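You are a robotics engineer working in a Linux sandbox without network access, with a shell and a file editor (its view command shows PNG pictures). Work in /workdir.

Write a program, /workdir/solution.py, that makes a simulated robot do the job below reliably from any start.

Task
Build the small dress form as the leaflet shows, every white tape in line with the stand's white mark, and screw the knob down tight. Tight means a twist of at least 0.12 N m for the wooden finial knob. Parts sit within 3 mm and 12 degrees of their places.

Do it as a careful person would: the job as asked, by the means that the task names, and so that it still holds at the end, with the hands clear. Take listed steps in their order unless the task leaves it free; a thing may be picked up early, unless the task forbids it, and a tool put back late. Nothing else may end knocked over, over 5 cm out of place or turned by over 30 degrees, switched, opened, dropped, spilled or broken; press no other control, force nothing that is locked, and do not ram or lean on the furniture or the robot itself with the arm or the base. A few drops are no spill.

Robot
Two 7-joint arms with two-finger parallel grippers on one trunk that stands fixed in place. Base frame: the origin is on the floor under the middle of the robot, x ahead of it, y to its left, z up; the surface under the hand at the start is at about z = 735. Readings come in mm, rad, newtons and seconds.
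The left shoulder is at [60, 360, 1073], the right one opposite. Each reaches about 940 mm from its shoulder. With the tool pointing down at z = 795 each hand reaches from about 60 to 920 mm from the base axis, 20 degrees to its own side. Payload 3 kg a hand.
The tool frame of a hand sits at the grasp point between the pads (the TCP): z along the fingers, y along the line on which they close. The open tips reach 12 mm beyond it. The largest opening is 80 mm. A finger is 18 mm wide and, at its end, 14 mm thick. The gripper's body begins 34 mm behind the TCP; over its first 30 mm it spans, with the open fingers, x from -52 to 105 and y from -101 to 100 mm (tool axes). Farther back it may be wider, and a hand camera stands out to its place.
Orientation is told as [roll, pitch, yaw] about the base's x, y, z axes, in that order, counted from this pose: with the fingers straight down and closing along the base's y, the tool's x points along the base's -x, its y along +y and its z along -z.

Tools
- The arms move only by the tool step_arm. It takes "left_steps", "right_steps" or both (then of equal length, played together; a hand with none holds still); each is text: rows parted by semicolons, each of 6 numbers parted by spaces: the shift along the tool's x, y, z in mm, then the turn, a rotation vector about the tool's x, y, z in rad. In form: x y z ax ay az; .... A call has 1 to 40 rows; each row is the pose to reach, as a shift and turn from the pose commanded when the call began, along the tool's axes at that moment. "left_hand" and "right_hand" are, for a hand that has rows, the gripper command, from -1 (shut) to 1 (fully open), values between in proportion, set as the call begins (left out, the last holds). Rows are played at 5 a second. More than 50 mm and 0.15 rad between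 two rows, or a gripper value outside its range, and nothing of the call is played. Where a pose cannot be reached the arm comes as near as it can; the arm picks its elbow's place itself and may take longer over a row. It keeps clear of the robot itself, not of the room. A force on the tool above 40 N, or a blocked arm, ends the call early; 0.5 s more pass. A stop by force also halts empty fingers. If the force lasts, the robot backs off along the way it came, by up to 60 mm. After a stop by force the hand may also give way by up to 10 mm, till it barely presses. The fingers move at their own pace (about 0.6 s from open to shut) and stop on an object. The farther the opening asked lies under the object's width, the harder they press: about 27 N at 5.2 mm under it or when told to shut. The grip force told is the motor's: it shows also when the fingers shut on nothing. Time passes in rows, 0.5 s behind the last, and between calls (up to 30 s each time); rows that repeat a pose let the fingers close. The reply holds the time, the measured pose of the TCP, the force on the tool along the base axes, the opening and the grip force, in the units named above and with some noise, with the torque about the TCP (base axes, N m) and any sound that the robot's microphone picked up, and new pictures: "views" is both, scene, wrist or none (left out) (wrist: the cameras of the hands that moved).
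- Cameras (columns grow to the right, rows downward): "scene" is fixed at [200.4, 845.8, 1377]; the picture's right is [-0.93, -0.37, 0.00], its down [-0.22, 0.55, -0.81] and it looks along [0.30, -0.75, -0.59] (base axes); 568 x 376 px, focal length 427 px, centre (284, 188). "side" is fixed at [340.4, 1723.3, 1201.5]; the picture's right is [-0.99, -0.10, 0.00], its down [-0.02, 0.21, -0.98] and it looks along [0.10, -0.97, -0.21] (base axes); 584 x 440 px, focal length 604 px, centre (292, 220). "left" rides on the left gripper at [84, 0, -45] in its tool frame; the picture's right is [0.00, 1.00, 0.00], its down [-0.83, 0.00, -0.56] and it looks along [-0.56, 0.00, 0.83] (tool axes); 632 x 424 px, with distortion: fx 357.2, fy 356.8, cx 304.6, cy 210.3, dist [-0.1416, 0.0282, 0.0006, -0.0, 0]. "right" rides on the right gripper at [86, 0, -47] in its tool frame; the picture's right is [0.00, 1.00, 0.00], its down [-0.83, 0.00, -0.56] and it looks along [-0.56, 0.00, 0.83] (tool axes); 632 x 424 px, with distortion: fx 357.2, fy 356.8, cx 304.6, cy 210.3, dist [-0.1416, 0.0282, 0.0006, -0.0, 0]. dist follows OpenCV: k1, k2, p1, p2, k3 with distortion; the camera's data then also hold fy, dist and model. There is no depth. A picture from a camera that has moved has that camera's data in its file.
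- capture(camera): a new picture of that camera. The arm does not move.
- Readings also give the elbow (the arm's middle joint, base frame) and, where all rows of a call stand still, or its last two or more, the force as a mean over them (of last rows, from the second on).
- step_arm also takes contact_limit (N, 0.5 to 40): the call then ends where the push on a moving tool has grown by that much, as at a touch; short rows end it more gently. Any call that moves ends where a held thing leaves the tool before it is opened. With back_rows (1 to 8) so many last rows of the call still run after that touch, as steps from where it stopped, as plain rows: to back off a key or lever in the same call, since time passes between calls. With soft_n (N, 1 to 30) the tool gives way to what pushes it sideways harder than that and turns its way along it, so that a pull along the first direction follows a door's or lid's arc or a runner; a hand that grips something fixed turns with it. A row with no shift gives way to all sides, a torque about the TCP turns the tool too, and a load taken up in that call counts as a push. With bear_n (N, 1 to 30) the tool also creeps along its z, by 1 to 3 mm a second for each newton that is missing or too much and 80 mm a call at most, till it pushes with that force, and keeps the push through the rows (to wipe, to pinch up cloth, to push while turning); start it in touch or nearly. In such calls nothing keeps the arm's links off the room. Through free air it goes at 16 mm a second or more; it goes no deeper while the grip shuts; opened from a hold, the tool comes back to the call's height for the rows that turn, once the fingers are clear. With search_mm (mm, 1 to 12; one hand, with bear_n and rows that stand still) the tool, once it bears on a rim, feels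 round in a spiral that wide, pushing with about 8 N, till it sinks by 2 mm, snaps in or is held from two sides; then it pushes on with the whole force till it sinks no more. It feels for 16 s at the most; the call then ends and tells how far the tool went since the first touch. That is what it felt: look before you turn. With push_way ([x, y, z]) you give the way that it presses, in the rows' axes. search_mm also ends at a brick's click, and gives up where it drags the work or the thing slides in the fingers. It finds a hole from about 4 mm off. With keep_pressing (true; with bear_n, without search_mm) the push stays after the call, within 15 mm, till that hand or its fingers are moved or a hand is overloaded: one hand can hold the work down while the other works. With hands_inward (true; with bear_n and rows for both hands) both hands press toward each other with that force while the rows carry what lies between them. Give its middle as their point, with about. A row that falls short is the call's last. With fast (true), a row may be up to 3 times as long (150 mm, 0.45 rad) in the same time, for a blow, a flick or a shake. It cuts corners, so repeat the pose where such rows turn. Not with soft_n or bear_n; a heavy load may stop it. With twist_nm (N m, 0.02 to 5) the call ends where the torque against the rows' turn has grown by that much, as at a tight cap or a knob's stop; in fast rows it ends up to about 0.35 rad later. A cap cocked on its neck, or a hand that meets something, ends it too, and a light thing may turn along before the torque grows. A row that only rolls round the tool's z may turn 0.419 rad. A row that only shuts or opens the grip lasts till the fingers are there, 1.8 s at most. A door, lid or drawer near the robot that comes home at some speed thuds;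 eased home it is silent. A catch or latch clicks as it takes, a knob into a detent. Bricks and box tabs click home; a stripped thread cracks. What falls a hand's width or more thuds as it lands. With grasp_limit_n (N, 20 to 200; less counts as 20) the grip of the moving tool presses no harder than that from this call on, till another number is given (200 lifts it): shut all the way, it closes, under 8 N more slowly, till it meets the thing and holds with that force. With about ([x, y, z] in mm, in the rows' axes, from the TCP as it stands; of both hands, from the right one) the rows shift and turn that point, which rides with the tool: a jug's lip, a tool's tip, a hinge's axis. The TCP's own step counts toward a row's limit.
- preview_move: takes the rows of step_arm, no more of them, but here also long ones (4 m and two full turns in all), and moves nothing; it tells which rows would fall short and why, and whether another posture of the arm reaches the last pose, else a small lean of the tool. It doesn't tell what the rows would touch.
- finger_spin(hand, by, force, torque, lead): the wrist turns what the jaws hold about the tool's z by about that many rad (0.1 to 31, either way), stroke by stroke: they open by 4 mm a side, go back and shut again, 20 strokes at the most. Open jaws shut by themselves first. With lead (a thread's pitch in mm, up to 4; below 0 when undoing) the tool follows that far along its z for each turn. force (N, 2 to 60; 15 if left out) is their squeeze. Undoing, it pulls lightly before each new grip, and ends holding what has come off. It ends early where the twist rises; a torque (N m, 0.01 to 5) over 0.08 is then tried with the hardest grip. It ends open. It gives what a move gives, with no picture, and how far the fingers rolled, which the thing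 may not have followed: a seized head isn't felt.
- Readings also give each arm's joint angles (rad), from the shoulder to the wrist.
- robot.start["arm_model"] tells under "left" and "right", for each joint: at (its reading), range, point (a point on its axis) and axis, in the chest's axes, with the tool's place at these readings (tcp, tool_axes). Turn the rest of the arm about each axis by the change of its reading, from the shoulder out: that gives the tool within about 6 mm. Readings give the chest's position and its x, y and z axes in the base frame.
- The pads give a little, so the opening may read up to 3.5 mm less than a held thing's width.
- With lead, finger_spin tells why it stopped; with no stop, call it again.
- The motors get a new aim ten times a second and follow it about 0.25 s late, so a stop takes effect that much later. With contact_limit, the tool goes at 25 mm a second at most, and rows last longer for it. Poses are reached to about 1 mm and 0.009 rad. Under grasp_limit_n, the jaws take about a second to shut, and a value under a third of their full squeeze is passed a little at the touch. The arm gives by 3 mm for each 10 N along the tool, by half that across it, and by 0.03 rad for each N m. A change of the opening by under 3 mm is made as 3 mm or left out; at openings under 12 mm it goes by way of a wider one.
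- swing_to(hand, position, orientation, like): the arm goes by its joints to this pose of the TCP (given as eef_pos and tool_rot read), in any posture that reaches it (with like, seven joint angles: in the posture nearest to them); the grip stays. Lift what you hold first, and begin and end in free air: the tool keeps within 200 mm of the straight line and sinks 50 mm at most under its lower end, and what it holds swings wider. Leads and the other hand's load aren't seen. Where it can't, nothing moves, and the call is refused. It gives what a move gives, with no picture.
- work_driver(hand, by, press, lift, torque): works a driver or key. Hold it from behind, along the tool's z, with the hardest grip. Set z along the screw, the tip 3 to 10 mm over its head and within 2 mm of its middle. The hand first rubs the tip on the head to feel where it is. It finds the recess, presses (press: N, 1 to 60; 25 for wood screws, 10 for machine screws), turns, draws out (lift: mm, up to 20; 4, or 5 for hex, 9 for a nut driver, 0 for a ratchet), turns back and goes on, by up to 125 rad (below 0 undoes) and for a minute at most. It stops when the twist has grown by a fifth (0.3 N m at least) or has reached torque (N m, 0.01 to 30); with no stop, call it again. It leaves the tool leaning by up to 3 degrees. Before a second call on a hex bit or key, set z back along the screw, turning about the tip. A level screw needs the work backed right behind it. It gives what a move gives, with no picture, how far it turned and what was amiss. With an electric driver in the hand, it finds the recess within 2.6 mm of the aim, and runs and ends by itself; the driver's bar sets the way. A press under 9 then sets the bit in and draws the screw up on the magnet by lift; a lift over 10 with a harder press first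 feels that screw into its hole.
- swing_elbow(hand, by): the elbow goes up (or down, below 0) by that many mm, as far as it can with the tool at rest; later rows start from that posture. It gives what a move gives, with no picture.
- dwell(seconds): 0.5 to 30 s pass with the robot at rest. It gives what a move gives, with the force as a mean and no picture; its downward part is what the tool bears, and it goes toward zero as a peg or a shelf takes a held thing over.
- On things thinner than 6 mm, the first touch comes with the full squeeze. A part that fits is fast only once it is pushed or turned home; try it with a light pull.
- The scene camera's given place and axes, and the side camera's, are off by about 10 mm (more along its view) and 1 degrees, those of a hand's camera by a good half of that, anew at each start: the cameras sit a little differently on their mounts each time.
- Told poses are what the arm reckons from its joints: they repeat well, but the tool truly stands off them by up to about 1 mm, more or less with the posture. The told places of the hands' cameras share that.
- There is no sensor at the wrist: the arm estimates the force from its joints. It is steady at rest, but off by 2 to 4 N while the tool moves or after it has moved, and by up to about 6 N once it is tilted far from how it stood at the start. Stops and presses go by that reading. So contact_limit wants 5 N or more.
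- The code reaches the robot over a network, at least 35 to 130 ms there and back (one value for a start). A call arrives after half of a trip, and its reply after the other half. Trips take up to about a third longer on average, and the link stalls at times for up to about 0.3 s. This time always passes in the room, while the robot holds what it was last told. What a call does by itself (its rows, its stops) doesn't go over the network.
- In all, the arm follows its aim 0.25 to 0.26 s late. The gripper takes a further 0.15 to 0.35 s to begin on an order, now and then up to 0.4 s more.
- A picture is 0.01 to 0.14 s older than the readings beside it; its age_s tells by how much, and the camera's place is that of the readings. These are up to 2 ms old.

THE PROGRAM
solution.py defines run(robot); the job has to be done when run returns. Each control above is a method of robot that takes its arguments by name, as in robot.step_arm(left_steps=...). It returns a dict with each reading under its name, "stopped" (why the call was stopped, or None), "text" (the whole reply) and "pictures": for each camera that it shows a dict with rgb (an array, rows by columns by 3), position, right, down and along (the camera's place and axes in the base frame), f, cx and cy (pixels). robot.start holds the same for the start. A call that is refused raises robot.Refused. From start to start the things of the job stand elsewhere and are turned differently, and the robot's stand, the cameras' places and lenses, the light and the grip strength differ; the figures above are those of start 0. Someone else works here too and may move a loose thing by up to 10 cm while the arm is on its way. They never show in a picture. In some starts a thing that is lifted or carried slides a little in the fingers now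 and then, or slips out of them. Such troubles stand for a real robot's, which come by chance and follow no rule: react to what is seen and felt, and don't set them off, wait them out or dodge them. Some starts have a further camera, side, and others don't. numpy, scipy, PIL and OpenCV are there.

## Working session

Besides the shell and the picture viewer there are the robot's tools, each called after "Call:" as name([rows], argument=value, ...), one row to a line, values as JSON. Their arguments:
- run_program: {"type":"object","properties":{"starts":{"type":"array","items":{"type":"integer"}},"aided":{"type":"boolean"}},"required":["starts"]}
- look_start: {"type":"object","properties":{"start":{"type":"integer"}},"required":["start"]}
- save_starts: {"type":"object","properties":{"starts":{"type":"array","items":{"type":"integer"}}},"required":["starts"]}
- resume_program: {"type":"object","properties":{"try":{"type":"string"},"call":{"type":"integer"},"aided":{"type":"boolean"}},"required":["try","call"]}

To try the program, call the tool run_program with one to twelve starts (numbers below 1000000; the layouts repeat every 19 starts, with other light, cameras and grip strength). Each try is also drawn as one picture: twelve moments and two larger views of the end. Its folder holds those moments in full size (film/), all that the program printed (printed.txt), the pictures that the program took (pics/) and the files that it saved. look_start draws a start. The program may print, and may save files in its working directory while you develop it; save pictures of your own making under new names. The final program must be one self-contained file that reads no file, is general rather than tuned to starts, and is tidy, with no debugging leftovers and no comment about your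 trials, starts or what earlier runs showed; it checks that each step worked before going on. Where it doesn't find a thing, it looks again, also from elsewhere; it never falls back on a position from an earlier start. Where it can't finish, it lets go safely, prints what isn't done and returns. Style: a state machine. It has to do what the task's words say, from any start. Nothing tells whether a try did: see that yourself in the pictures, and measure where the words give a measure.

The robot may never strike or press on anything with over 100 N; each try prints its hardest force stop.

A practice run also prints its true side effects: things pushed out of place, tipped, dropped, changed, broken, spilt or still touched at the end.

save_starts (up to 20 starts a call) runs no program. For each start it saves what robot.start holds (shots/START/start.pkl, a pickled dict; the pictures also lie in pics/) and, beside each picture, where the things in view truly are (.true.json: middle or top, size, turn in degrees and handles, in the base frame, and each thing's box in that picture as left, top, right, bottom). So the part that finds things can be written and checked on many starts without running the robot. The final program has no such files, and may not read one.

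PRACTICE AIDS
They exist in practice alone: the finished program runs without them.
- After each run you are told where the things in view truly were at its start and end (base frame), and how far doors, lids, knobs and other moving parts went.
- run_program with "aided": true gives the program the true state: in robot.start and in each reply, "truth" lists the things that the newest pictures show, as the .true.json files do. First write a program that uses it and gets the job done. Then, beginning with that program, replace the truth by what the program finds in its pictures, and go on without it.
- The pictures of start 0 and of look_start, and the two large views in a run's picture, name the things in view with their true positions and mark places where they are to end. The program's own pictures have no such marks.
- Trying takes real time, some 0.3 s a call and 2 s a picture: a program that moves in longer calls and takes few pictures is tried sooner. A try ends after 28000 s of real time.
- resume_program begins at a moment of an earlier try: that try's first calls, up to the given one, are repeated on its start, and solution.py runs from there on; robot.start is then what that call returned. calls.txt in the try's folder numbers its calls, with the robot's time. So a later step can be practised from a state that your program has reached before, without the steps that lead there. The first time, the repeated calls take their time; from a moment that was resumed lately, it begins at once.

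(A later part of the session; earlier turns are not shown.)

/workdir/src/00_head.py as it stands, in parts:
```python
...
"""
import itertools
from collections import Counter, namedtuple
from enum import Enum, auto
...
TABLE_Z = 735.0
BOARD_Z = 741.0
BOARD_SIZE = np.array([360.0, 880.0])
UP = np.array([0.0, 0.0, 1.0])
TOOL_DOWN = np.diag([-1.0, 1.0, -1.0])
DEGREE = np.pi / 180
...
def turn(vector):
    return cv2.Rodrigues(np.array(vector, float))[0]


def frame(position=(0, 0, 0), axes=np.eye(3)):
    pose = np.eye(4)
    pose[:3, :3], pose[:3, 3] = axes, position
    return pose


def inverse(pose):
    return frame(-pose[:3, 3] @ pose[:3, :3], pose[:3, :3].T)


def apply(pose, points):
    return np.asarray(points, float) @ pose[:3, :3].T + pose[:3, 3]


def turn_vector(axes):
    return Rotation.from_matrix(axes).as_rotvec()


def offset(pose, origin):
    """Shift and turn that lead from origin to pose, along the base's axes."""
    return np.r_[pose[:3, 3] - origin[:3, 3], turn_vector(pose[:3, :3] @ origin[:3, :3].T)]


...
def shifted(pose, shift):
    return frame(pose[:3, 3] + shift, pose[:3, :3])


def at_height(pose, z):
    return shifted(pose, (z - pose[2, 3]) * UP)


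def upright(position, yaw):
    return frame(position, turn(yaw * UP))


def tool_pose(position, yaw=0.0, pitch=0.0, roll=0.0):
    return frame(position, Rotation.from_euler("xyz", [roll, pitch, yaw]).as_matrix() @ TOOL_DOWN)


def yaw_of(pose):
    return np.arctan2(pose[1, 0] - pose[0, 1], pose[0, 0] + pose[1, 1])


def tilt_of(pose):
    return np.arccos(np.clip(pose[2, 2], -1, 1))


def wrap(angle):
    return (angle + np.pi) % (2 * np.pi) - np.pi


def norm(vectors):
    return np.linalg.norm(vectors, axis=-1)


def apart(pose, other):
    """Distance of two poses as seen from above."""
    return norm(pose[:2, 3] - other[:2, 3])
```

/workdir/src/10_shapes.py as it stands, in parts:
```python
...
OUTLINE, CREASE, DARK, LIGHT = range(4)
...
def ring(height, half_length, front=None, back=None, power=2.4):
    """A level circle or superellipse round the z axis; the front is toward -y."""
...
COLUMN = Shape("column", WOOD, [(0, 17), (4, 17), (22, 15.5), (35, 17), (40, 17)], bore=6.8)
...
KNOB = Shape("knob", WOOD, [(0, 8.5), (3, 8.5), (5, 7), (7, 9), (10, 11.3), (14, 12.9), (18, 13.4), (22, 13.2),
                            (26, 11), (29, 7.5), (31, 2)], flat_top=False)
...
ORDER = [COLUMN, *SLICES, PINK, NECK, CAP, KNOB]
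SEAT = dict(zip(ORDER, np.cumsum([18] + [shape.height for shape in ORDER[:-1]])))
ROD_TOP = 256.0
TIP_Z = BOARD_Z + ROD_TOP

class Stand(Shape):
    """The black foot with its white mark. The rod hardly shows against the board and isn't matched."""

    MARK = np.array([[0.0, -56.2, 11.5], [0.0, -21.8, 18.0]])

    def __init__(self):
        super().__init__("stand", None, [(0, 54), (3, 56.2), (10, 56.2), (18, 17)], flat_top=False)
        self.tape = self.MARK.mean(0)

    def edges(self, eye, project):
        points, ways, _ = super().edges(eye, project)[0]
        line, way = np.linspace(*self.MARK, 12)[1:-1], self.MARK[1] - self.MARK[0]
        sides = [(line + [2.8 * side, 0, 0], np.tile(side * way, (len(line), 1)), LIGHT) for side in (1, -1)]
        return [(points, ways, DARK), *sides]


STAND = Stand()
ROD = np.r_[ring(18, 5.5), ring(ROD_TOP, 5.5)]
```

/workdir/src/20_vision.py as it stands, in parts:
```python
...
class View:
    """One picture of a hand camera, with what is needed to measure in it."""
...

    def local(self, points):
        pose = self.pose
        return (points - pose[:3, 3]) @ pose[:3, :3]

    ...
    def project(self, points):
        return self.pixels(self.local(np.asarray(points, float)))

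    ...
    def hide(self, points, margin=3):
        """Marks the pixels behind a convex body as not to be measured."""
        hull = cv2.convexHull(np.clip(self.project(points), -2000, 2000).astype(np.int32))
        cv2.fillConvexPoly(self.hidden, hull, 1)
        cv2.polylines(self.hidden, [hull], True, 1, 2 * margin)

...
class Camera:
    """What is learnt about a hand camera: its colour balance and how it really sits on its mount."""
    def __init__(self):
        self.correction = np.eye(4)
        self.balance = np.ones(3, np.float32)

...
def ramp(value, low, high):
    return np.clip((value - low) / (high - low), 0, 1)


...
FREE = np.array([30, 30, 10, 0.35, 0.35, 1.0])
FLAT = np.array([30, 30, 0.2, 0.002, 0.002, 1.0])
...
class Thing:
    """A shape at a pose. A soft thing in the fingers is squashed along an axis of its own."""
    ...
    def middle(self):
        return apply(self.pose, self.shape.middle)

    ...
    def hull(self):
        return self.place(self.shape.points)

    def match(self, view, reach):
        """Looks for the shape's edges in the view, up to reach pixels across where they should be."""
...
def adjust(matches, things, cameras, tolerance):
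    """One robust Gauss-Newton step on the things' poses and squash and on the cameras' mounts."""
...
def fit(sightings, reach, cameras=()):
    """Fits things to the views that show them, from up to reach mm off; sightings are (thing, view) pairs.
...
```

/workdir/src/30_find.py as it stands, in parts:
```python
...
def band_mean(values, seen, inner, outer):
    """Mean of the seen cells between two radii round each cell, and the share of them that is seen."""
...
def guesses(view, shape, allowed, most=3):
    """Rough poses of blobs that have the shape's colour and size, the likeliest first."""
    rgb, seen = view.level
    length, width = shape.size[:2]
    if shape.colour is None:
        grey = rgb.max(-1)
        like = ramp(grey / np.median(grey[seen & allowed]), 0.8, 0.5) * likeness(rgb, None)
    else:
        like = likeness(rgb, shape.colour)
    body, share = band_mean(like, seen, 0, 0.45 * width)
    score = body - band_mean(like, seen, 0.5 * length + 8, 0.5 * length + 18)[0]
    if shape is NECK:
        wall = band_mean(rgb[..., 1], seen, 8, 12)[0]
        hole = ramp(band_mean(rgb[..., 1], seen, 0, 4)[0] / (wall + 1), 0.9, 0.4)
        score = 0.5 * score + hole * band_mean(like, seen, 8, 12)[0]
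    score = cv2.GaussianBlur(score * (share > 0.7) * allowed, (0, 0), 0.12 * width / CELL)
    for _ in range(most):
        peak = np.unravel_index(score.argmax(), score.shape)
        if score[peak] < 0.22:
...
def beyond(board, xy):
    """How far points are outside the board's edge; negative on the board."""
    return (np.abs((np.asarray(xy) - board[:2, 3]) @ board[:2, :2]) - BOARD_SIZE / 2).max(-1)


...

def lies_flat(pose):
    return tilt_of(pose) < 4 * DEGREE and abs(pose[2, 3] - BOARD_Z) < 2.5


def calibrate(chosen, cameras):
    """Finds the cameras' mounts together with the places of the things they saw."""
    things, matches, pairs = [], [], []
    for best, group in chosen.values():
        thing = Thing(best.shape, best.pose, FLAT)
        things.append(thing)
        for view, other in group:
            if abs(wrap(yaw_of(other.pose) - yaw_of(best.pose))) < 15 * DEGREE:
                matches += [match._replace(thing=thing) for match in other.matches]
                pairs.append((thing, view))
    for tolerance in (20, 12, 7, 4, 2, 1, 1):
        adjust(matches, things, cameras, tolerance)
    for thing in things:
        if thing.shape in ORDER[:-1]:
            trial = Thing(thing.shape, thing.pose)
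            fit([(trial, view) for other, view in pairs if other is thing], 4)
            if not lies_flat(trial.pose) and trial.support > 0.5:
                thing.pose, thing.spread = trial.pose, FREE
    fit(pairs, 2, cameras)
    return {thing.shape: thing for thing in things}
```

```bash
cd /workdir; python - <<'E'
s=open('src/00_head.py').read()
s=s.replace("    return Rotation.from_matrix(axes).as_rotvec()","    return cv2.Rodrigues(np.ascontiguousarray(axes))[0].ravel()")
s=s.replace("import itertools\n","import copy\nimport itertools\n")
s=s.replace('''def apart(pose, other):''','''def box(*spans):
    """The corners of a box with these spans along x, y and z."""
    return np.array(list(itertools.product(*spans)), float)


def apart(pose, other):''')
open('src/00_head.py','w').write(s)

s=open('src/10_shapes.py').read()
i=s.index('class Stand(Shape)')
s=s[:i]+'''class Stand(Shape):
    """The black foot with its white mark, under the parts that are on it already.

    The grey rod hardly shows against the board, so it is only known from the foot.
    """

    MARK = np.array([[0.0, -56.2, 11.5], [0.0, -21.8, 18.0]])
    ROD = np.r_[ring(18, 5.5), ring(ROD_TOP, 5.5)]

    def __init__(self, stacked=()):
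        super().__init__("stand", None, [(0, 54), (3, 56.2), (10, 56.2), (18, 17)], flat_top=False)
        self.tape = self.MARK[0] + 0.3 * (self.MARK[1] - self.MARK[0])
        self.bodies = [self.ROD] + [shape.points[::2] + SEAT[shape] * UP for shape in stacked]

    def edges(self, eye, project):
        line, way = np.linspace(*self.MARK, 12)[1:-1], self.MARK[1] - self.MARK[0]
        groups = [(line + [2.8 * side, 0, 0], np.tile(side * way, (len(line), 1)), LIGHT) for side in (1, -1)]
        groups.append((*super().edges(eye, project)[0][:2], DARK))
        covers = [cv2.convexHull(project(body).astype(np.float32)) for body in self.bodies]
        found = []
        for points, ways, kind in groups:
            clear = np.array([all(cv2.pointPolygonTest(cover, tuple(pixel), True) < -3 for cover in covers)
                              for pixel in project(points)], bool)
            found.append((points[clear], ways[clear], kind))
        return found
'''
open('src/10_shapes.py','w').write(s)

s=open('src/20_vision.py').read()
s=s.replace('''    def local(self, points):''','''    def bare(self, origin=np.eye(4)):
        """The same picture with nothing hidden, measuring in the frame of origin."""
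        view = copy.copy(self)
        view.told, view.hidden = inverse(origin) @ self.told, np.zeros_like(self.hidden)
        return view

    def local(self, points):''')
open('src/20_vision.py','w').write(s)

s=open('src/30_find.py').read()
s=s.replace('''    body, share = band_mean(like, seen, 0, 0.45 * width)
''','''    body, share = band_mean(like, seen, 0.3 * width * (shape.colour is None), 0.45 * width)
''')
i=s.index('def lies_flat')
s=s[:i]+'''def lies_flat(pose):
    return tilt_of(pose) < 4 * DEGREE and abs(pose[2, 3] - BOARD_Z) < 2.5


def resolve(chosen, cameras=()):
    """Fits each thing to all the views that saw it, together with the mounts of these cameras."""
    things, matches, pairs = [], [], []
    for best, group in chosen.values():
        thing = Thing(best.shape, best.pose, FLAT)
        things.append(thing)
        for view, other in group:
            if abs(wrap(yaw_of(other.pose) - yaw_of(best.pose))) < 15 * DEGREE:
                matches += [match._replace(thing=thing) for match in other.matches]
                pairs.append((thing, view))
    if not things:
        return {}
    for tolerance in (20, 12, 7, 4, 2, 1, 1):
        adjust(matches, things, cameras, tolerance)
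    for thing in things:
        if thing.shape in ORDER[:-1]:
            trial = Thing(thing.shape, thing.pose)
            fit([(trial, view) for other, view in pairs if other is thing], 4)
            if not lies_flat(trial.pose) and trial.support > 0.5:
                thing.pose, thing.spread = trial.pose, FREE
    fit(pairs, 2, cameras)
    return {thing.shape: thing for thing in things}


def refit(thing, view, reach):
    """The loose thing as a close view shows it, flat on the board unless it clearly isn't."""
    free = Thing(thing.shape, thing.pose, FLAT if thing.shape is KNOB else FREE)
    fit([(free, view)], reach)
    flat = Thing(thing.shape, upright([*free.pose[:2, 3], BOARD_Z], yaw_of(free.pose)), FLAT)
    fit([(flat, view)], 3)
    return flat if flat.support > free.support - 0.12 else free


IN_HAND = np.array([8, 0.6, 8, 0.01, 0.3, 0.03])
SLIDES = [(0, 0, 0), (0, 8, 0), (9, 0, 0), (-9, 0, 0), (0, 0, 0.35), (0, 0, -0.35), (0, 6, 0.7), (0, 6, -0.7)]


def find_in_hand(shape, expected, view, width):
    """The held thing in the tool's frame; it may have slid along the pads or turned between them."""
    best = None
    for along, down, pitch in SLIDES:
        thing = Thing(shape, upright((along, 0, down), 0) @ frame(axes=turn([0, pitch, 0])) @ expected, IN_HAND)
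        thing.pose = thing.expected = shifted(thing.pose, [0, -thing.middle[1], 0])
        if shape.soft:
            thing.squash = max(0.0, 1 - (width + 1.8) / np.ptp(thing.hull[:, 1]))
            thing.squash_axis = thing.pose[1, :3]
        fit([(thing, view)], 6)
        if best is None or thing.support > best.support + 0.03:
            best = thing
        if best.support > 0.75:
            break
    return best
'''
open('src/30_find.py','w').write(s)
E
cat > src/40_arm.py <<'E'
# ---------------------------------------------------------------- arms

TRAVEL_Z, PARK_Z = 1060.0, 1140.0
ROW_SHIFT, ROW_TURN, ROWS_A_CALL = 45.0, 0.135, 22
CAMERA_PLACE = np.array([85.0, 0.0, -47.0])
GENTLE_GRIP_N = 20


class Setback(Exception):
    """A step didn't go as it should."""


def way(start, goal, twist=0.0, pace=ROW_SHIFT):
    """Poses a row apart from start to goal, turning by about twist round the vertical on the way."""
    shift, rest = goal[:3, 3] - start[:3, 3], turn_vector(turn(-twist * UP) @ goal[:3, :3] @ start[:3, :3].T)
    count = int(max(norm(shift) / pace, (abs(twist) + norm(rest)) / ROW_TURN)) + 1
    return [frame(start[:3, 3] + share * shift, turn(share * twist * UP) @ turn(share * rest) @ start[:3, :3])
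            for share in np.arange(1, count + 1) / count]


class Chain:
    """The joints of an arm, to rehearse moves with."""

    def __init__(self, start, hand):
        model = start["arm_model"][hand]
        chest = frame(start["chest position"], np.array(start["chest axes"]).T)
        self.at, self.limits = np.array(model["at"]), np.array(model["range"])
        self.points, self.axes = apply(chest, model["point"]), np.array(model["axis"]) @ chest[:3, :3].T
        self.tool = chest @ frame(model["tcp"], np.array(model["tool_axes"]).T)
        self.shoulder = self.points[0]

    def forward(self, joints):
        """A point on each joint's axis, the axes and the tool's pose."""
        moved, points, axes = np.eye(4), [], []
        for point, axis, angle in zip(self.points, self.axes, joints - self.at):
            points.append(apply(moved, point))
            axes.append(moved[:3, :3] @ axis)
            spin = turn(axis * angle)
            moved = moved @ frame(point - spin @ point, spin)
        return np.array(points), np.array(axes), moved @ self.tool

    def toward(self, joints, pose):
        """The joints after a row to this pose, moving as little as they can."""
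        for _ in range(2):
            points, axes, tool = self.forward(joints)
            jacobian = np.c_[np.cross(axes, tool[:3, 3] - points) / 1000, axes].T
            miss = offset(pose, tool) * [1e-3, 1e-3, 1e-3, 1, 1, 1]
            joints = joints + jacobian.T @ np.linalg.solve(jacobian @ jacobian.T + 1e-5 * np.eye(6), miss)
            joints = np.clip(joints, *self.limits.T)
        return joints

    def twist(self, joints, start, goal):
        """The turn round the vertical that leads to the goal within the last joint's range."""
        def bearing(pose):
            return np.arctan2(*(pose[:2, 3] - self.shoulder[:2])[::-1])
        twist, sense = yaw_of(goal @ inverse(start)), np.sign(self.axes[6, 2])
        roll = joints[6] + sense * (twist - wrap(bearing(goal) - bearing(start))) - self.limits[6].mean()
        return twist + sense * (wrap(roll) - roll)

    def links(self, joints):
        """Balls (x, y, z, radius) along the forearm and the wrist, and the tool's pose."""
        points, axes, tool = self.forward(joints)
        elbow, wrist, across = points[3], points[5], 68 * axes[5]
        fork = wrist + 0.3 * (elbow - wrist)
        rods = [(elbow, fork, 6, 68), (wrist - across, wrist + across, 4, 62),
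                (fork - across, fork + across, 3, 55), (*apply(tool, [[0, 0, -135], [0, 0, -235]]), 4, 58)]
        return np.concatenate([np.c_[np.linspace(a, b, n), np.full(n, radius)] for a, b, n, radius in rods]), tool


def finger_bodies(width):
    """Corners of the pads and of the slanted fingers behind them, in the tool's frame."""
    for side in (1, -1):
        yield box((-9, 9), (side * width / 2, side * (width / 2 + 14)), (-8, 12))
        yield np.r_[box((-9, 9), (side * width / 2, side * (width / 2 + 14)), (-8,)),
                    box((-11, 11), (side * (width / 2 + 4), side * (width / 2 + 28)), (-36,))]


class Arm:
    """An arm with its gripper and its camera, and its latest readings."""

    def __init__(self, robot, hand):
        self.robot, self.hand, self.side = robot, hand, 1 if hand == "left" else -1
        self.chain, self.camera = Chain(robot.start, hand), Camera()
        self.read(robot.start)
        self.rest = self.rest_joints = None
        self.rest_at(self.side * 400)

    def read(self, reply):
        """Takes the readings of a reply; tells why the call was stopped, if it was."""
        roll, pitch, yaw = reply[self.hand + "_tool_rot"]
        self.pose = tool_pose(reply[self.hand + "_eef_pos"], yaw, pitch, roll)
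        self.joints, self.width = np.array(reply[self.hand + "_joint angles"]), reply[self.hand + "_width"]
        self.force, self.torque = (np.array(reply[self.hand + name]) for name in ("_wrist_force", "_wrist_torque"))
        return reply["stopped"]

    def play(self, poses, opening=None, **options):
        """Plays a row to each pose; tells why the arm was stopped, if it was."""
        if opening is not None:
            options[self.hand + "_hand"] = float(np.clip(opening / 40 - 1, -1, 1))
        origin = self.pose
        for first in range(0, len(poses), ROWS_A_CALL):
            steps = [offset(inverse(origin) @ pose, np.eye(4)) for pose in poses[first:first + ROWS_A_CALL]]
            rows = "; ".join(" ".join(f"{value:.5f}" for value in step) for step in steps)
            stopped = self.read(self.robot.step_arm(**{self.hand + "_steps": rows}, **options))
            if stopped:
                return stopped
            origin = poses[first + len(steps) - 1]
        return None

    def move(self, goal, twist=0.0, pace=ROW_SHIFT, **options):
        """Goes straight to a pose that is meant to be free."""
        stopped = self.play(way(self.pose, goal, twist, pace) + [goal], **options)
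        miss = offset(self.pose, goal)
        if stopped or norm(miss[:3]) > 12 or norm(miss[3:]) > 0.08:
            raise Setback(f"the {self.hand} arm didn't get there: {stopped or 'out of reach'}")

    def travel(self, goal, **options):
        """Goes to a pose by way of the height that clears the rod."""
        if self.pose[2, 3] < TRAVEL_Z - 25:
            self.move(at_height(self.pose, TRAVEL_Z))
        above = at_height(goal, max(goal[2, 3], TRAVEL_Z))
        self.move(above, self.chain.twist(self.joints, self.pose, above), **options)
        if goal[2, 3] < TRAVEL_Z:
            self.move(goal)

    def feel(self, goal, limit, pace=4.0):
        """Goes slowly toward a pose; tells whether it touched something."""
        return bool(self.play(way(self.pose, goal, pace=pace), contact_limit=limit))

    def set_fingers(self, opening, rows=3, **options):
        return self.play([self.pose] * rows, opening, **options)

    def shut(self, force=GENTLE_GRIP_N):
        return self.set_fingers(0, rows=8, grasp_limit_n=force)

    def rest_at(self, y):
        """Sets where the arm waits, facing the middle of the table, and in which posture."""
        self.rest, self.rest_joints = tool_pose((430, y, PARK_Z), -self.side * np.pi / 2), self.chain.at
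        for pose in way(self.chain.tool, self.rest):
            self.rest_joints = self.chain.toward(self.rest_joints, pose)

    def park(self):
        if norm(self.pose[:3, 3] - self.rest[:3, 3]) > 15:
            self.travel(self.rest)
        if np.abs(self.joints - self.rest_joints).max() > 0.2:
            self.read(self.robot.swing_to(hand=self.hand, position=self.rest[:3, 3].tolist(),
                                          orientation=[0.0, 0.0, -self.side * np.pi / 2],
                                          like=self.rest_joints.tolist()))

    def look(self):
        view = View(self.robot.capture(camera=self.hand)["pictures"][self.hand], self.camera)
        for body in finger_bodies(self.width):
            view.hide(apply(self.pose, body), 4 if self.camera.calibrated else 25)
        return view

    def vantage(self, x, y, yaw, pitch, roll=0.0):
        """The tool's pose that puts the camera high over (x, y); the angles are mirrored for the right arm."""
        pose = tool_pose((x, y, 1207), self.side * yaw * DEGREE, pitch * DEGREE, self.side * roll * DEGREE)
        return pose @ frame(-CAMERA_PLACE)


E
cat > src/50_plan.py <<'E'
# ---------------------------------------------------------------- planning

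Plan = namedtuple("Plan", "arm shape grip opening direct")
PALM = [box((-52, 40), (-101, 101), (-130, -34)), box((40, 105), (-28, 28), (-110, -34))]
GRIP_HEIGHT = {COLUMN: 31.0, KNOB: 19.0}
WALL_GAP = 175.0


def balls(points, radius):
    return np.c_[points, np.full(len(points), radius)]


class Surroundings:
    """What an arm has to keep clear of: balls (x, y, z, radius), the table and the wall on the right."""

    def __init__(self, board, obstacles):
        self.board, self.obstacles = board, np.concatenate(obstacles)
        self.wall_y = board[1, 3] - BOARD_SIZE[1] / 2 - WALL_GAP

    def height(self, points):
        """How far the lowest of the points is over the board or the table."""
        return (points[:, 2] - np.where(beyond(self.board, points[:, :2]) < 25, BOARD_Z, TABLE_Z)).min()

    def hand_room(self, pose, opening):
        """The least room round the hand, beyond what it needs."""
        near = self.obstacles[norm(self.obstacles[:, :3] - pose[:3, 3]) < 260 + self.obstacles[:, 3]]
        local, room = apply(inverse(pose), near[:, :3]), 50.0
        for bodies, needed in ((PALM, 4), (finger_bodies(opening), 1.5)):
            for body in bodies:
                gaps = np.maximum(body.min(0) - local, local - body.max(0)).max(1) - near[:, 3]
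                room = gaps.min(initial=room + needed) - needed
        palm = apply(pose, np.concatenate(PALM))
        return min(room, 3 * (self.height(palm) - 3), palm[:, 1].min() - self.wall_y)

    def link_room(self, links):
        gaps = norm(links[:, None, :3] - self.obstacles[:, :3]) - self.obstacles[:, 3] - links[:, 3:]
        return min(gaps.min(), (links[:, 1] - links[:, 3]).min() - self.wall_y,
                   (links[:, 2] - links[:, 3]).min() - BOARD_Z)

    def rehearse(self, arm, goals, opening):
        """How awkward it is to travel to these poses in turn; infinite if it can't be done."""
        chain, joints, start = arm.chain, arm.joints, arm.pose
        room, slack = 50.0, 1.0
        for goal in goals:
            for stop in (at_height(start, max(start[2, 3], TRAVEL_Z)), at_height(goal, max(goal[2, 3], TRAVEL_Z)), goal):
                for pose in way(start, stop, chain.twist(joints, start, stop)):
                    joints = chain.toward(joints, pose)
                    links, tool = chain.links(joints)
                    room = min(room, self.hand_room(pose, opening), self.link_room(links))
                    slack = min(slack, np.abs(joints[:, None] - chain.limits).min(), joints[3] - 0.45)
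                    if room < 0 or slack < 0.06 or norm(tool[:3, 3] - pose[:3, 3]) > 2:
                        return np.inf
                start = stop
        return crowding(room) + 3 * ramp(slack, 0.45, 0.0) ** 2


def crowding(room):
    return 3 * ramp(room, 25, 0) ** 2


def downhill(thing):
    """The thing with its x axis pointing down its slope, if it is round and so has no front."""
    if thing.shape.taped or tilt_of(thing.pose) < 2 * DEGREE:
        return thing
    spin = np.arctan2(-thing.pose[2, 1], -thing.pose[2, 0])
    return Thing(thing.shape, thing.pose @ upright((0, 0, 0), spin), thing.spread)


def grips(shape, direct):
    """Tool poses in the shape's frame that hold it, each with an opening and a cost.

    Direct ones let the part go onto the rod in the camera's sight; the others only serve to move it aside.
    """
    spins = (0, 180) if shape.taped and direct else range(0, 360, 30)
    pitches = (0, 14) if direct else (0, 14, 28, 40, -16)
    backs = (0,) if not shape.taped else (6,) if direct else (0, 12, -12)
    for spin, pitch, back, play in itertools.product(spins, pitches, backs, (12, 6)):
        grip = tool_pose((0, shape.middle[1], GRIP_HEIGHT.get(shape, 13.5)), spin * DEGREE)
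        grip = grip @ frame((-back, 0, 0), turn([0, pitch * DEGREE, 0]))
        opening = np.ptp(apply(inverse(grip), shape.points)[:, 1]) + play
        if opening <= 80 and not (back and spin % 180):
            slant = shape.taped * (abs(np.sin(spin * DEGREE)) + (spin % 90 > 0))
            yield grip, opening, abs(pitch) / 14 + abs(back) / 12 + slant + (play < 12)


def clear_of_table(thing, grip, opening, surroundings):
    """The tool's pose for a grip, raised until the fingertips clear the table, and by how much."""
    pose = thing.pose @ grip
    tips = apply(pose, np.concatenate(list(finger_bodies(opening))))
    rise = max(0.0, 1.5 - surroundings.height(tips))
    return shifted(pose, rise * thing.pose[:3, 2] / max(thing.pose[2, 2], 0.5)), rise


def over_rod(arm, shape, grip, stand, gap):
    """The tool's pose that holds a part upright and in line with the stand, its foot gap mm over the rod."""
    yaw = yaw_of(stand.pose) if shape.taped else -arm.side * 80 * DEGREE - yaw_of(grip @ frame(axes=TOOL_DOWN))
    return upright([*stand.pose[:2, 3], TIP_Z + gap], yaw) @ grip


def plan_pick(thing, stand, surroundings, direct, failed):
    """The least awkward way to take a thing, and with direct to bring it over the rod; None if there is none."""
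    options = []
    for arm, around in surroundings.items():
        stretch = ramp(norm(thing.pose[:2, 3] - arm.chain.shoulder[:2]), 450, 850)
        for grip, opening, cost in grips(thing.shape, direct):
            pose, rise = clear_of_table(thing, grip, opening, around)
            room = around.hand_room(pose, opening)
            tried = sum(arm is other and norm(offset(pose, earlier) / [20, 20, 20, 0.2, 0.2, 0.4]) < 1
                        for other, earlier in failed)
            if room > 0 and rise < 7:
                options.append((cost + stretch + rise / 2 + 4 * tried, crowding(room), pose,
                                Plan(arm, thing.shape, grip, opening, direct)))
    best, lowest = None, np.inf
    for cost, at_least, pose, plan in sorted(options, key=lambda option: option[0] + option[1]):
        if cost + at_least >= lowest:
            break
        goals = [pose, over_rod(plan.arm, thing.shape, plan.grip, stand, 20) if direct else plan.arm.rest]
        cost += surroundings[plan.arm].rehearse(plan.arm, goals, plan.opening)
        if cost < lowest:
            best, lowest = plan, cost
    return best


def plan_set_down(arm, grip, surroundings):
    """The tool's pose that sets the held part upright on a roomy spot of the board; None if there is none."""
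    spots = apply(surroundings.board, box(range(-120, 121, 30), range(-380, 381, 20), (0,)))
    x, y, z, radius = surroundings.obstacles.T
    gaps = np.hypot(spots[:, :1] - x, spots[:, 1:2] - y) - radius - 80 * ((z > BOARD_Z + 70) & (z < TRAVEL_Z))
    room = gaps[:, z < TRAVEL_Z].min(1)
    worth = np.minimum(room, 100) - np.abs(norm(spots[:, :2] - arm.chain.shoulder[:2]) - 520) / 5
    for index in np.argsort(-worth)[:60:4]:
        for yaw in (-80, -30, -130, 20):
            pose = upright(spots[index], arm.side * yaw * DEGREE - yaw_of(grip @ frame(axes=TOOL_DOWN))) @ grip
            if room[index] > 50 and surroundings.rehearse(arm, [pose], min(arm.width + 25, 80)) < 3:
                return pose
    return None


E
sed -i 's/        self.correction = np.eye(4)/        self.correction, self.calibrated = np.eye(4), False/' src/20_vision.py; printf '\n\n' >> src/10_shapes.py; printf '\n\n' >> src/30_find.py; tail -c 200 src/20_vision.py | cat -A | tail -4
```

```text
 = [(np.sqrt(m.weights) * ramp(np.abs(misses(m)), 1.8, 0.9))[m.kinds != CREASE] for m in thing.matches]$
        thing.support = np.concatenate(scores).mean() if sum(map(len, scores)) >= 20 else 0.0$
$
$
```

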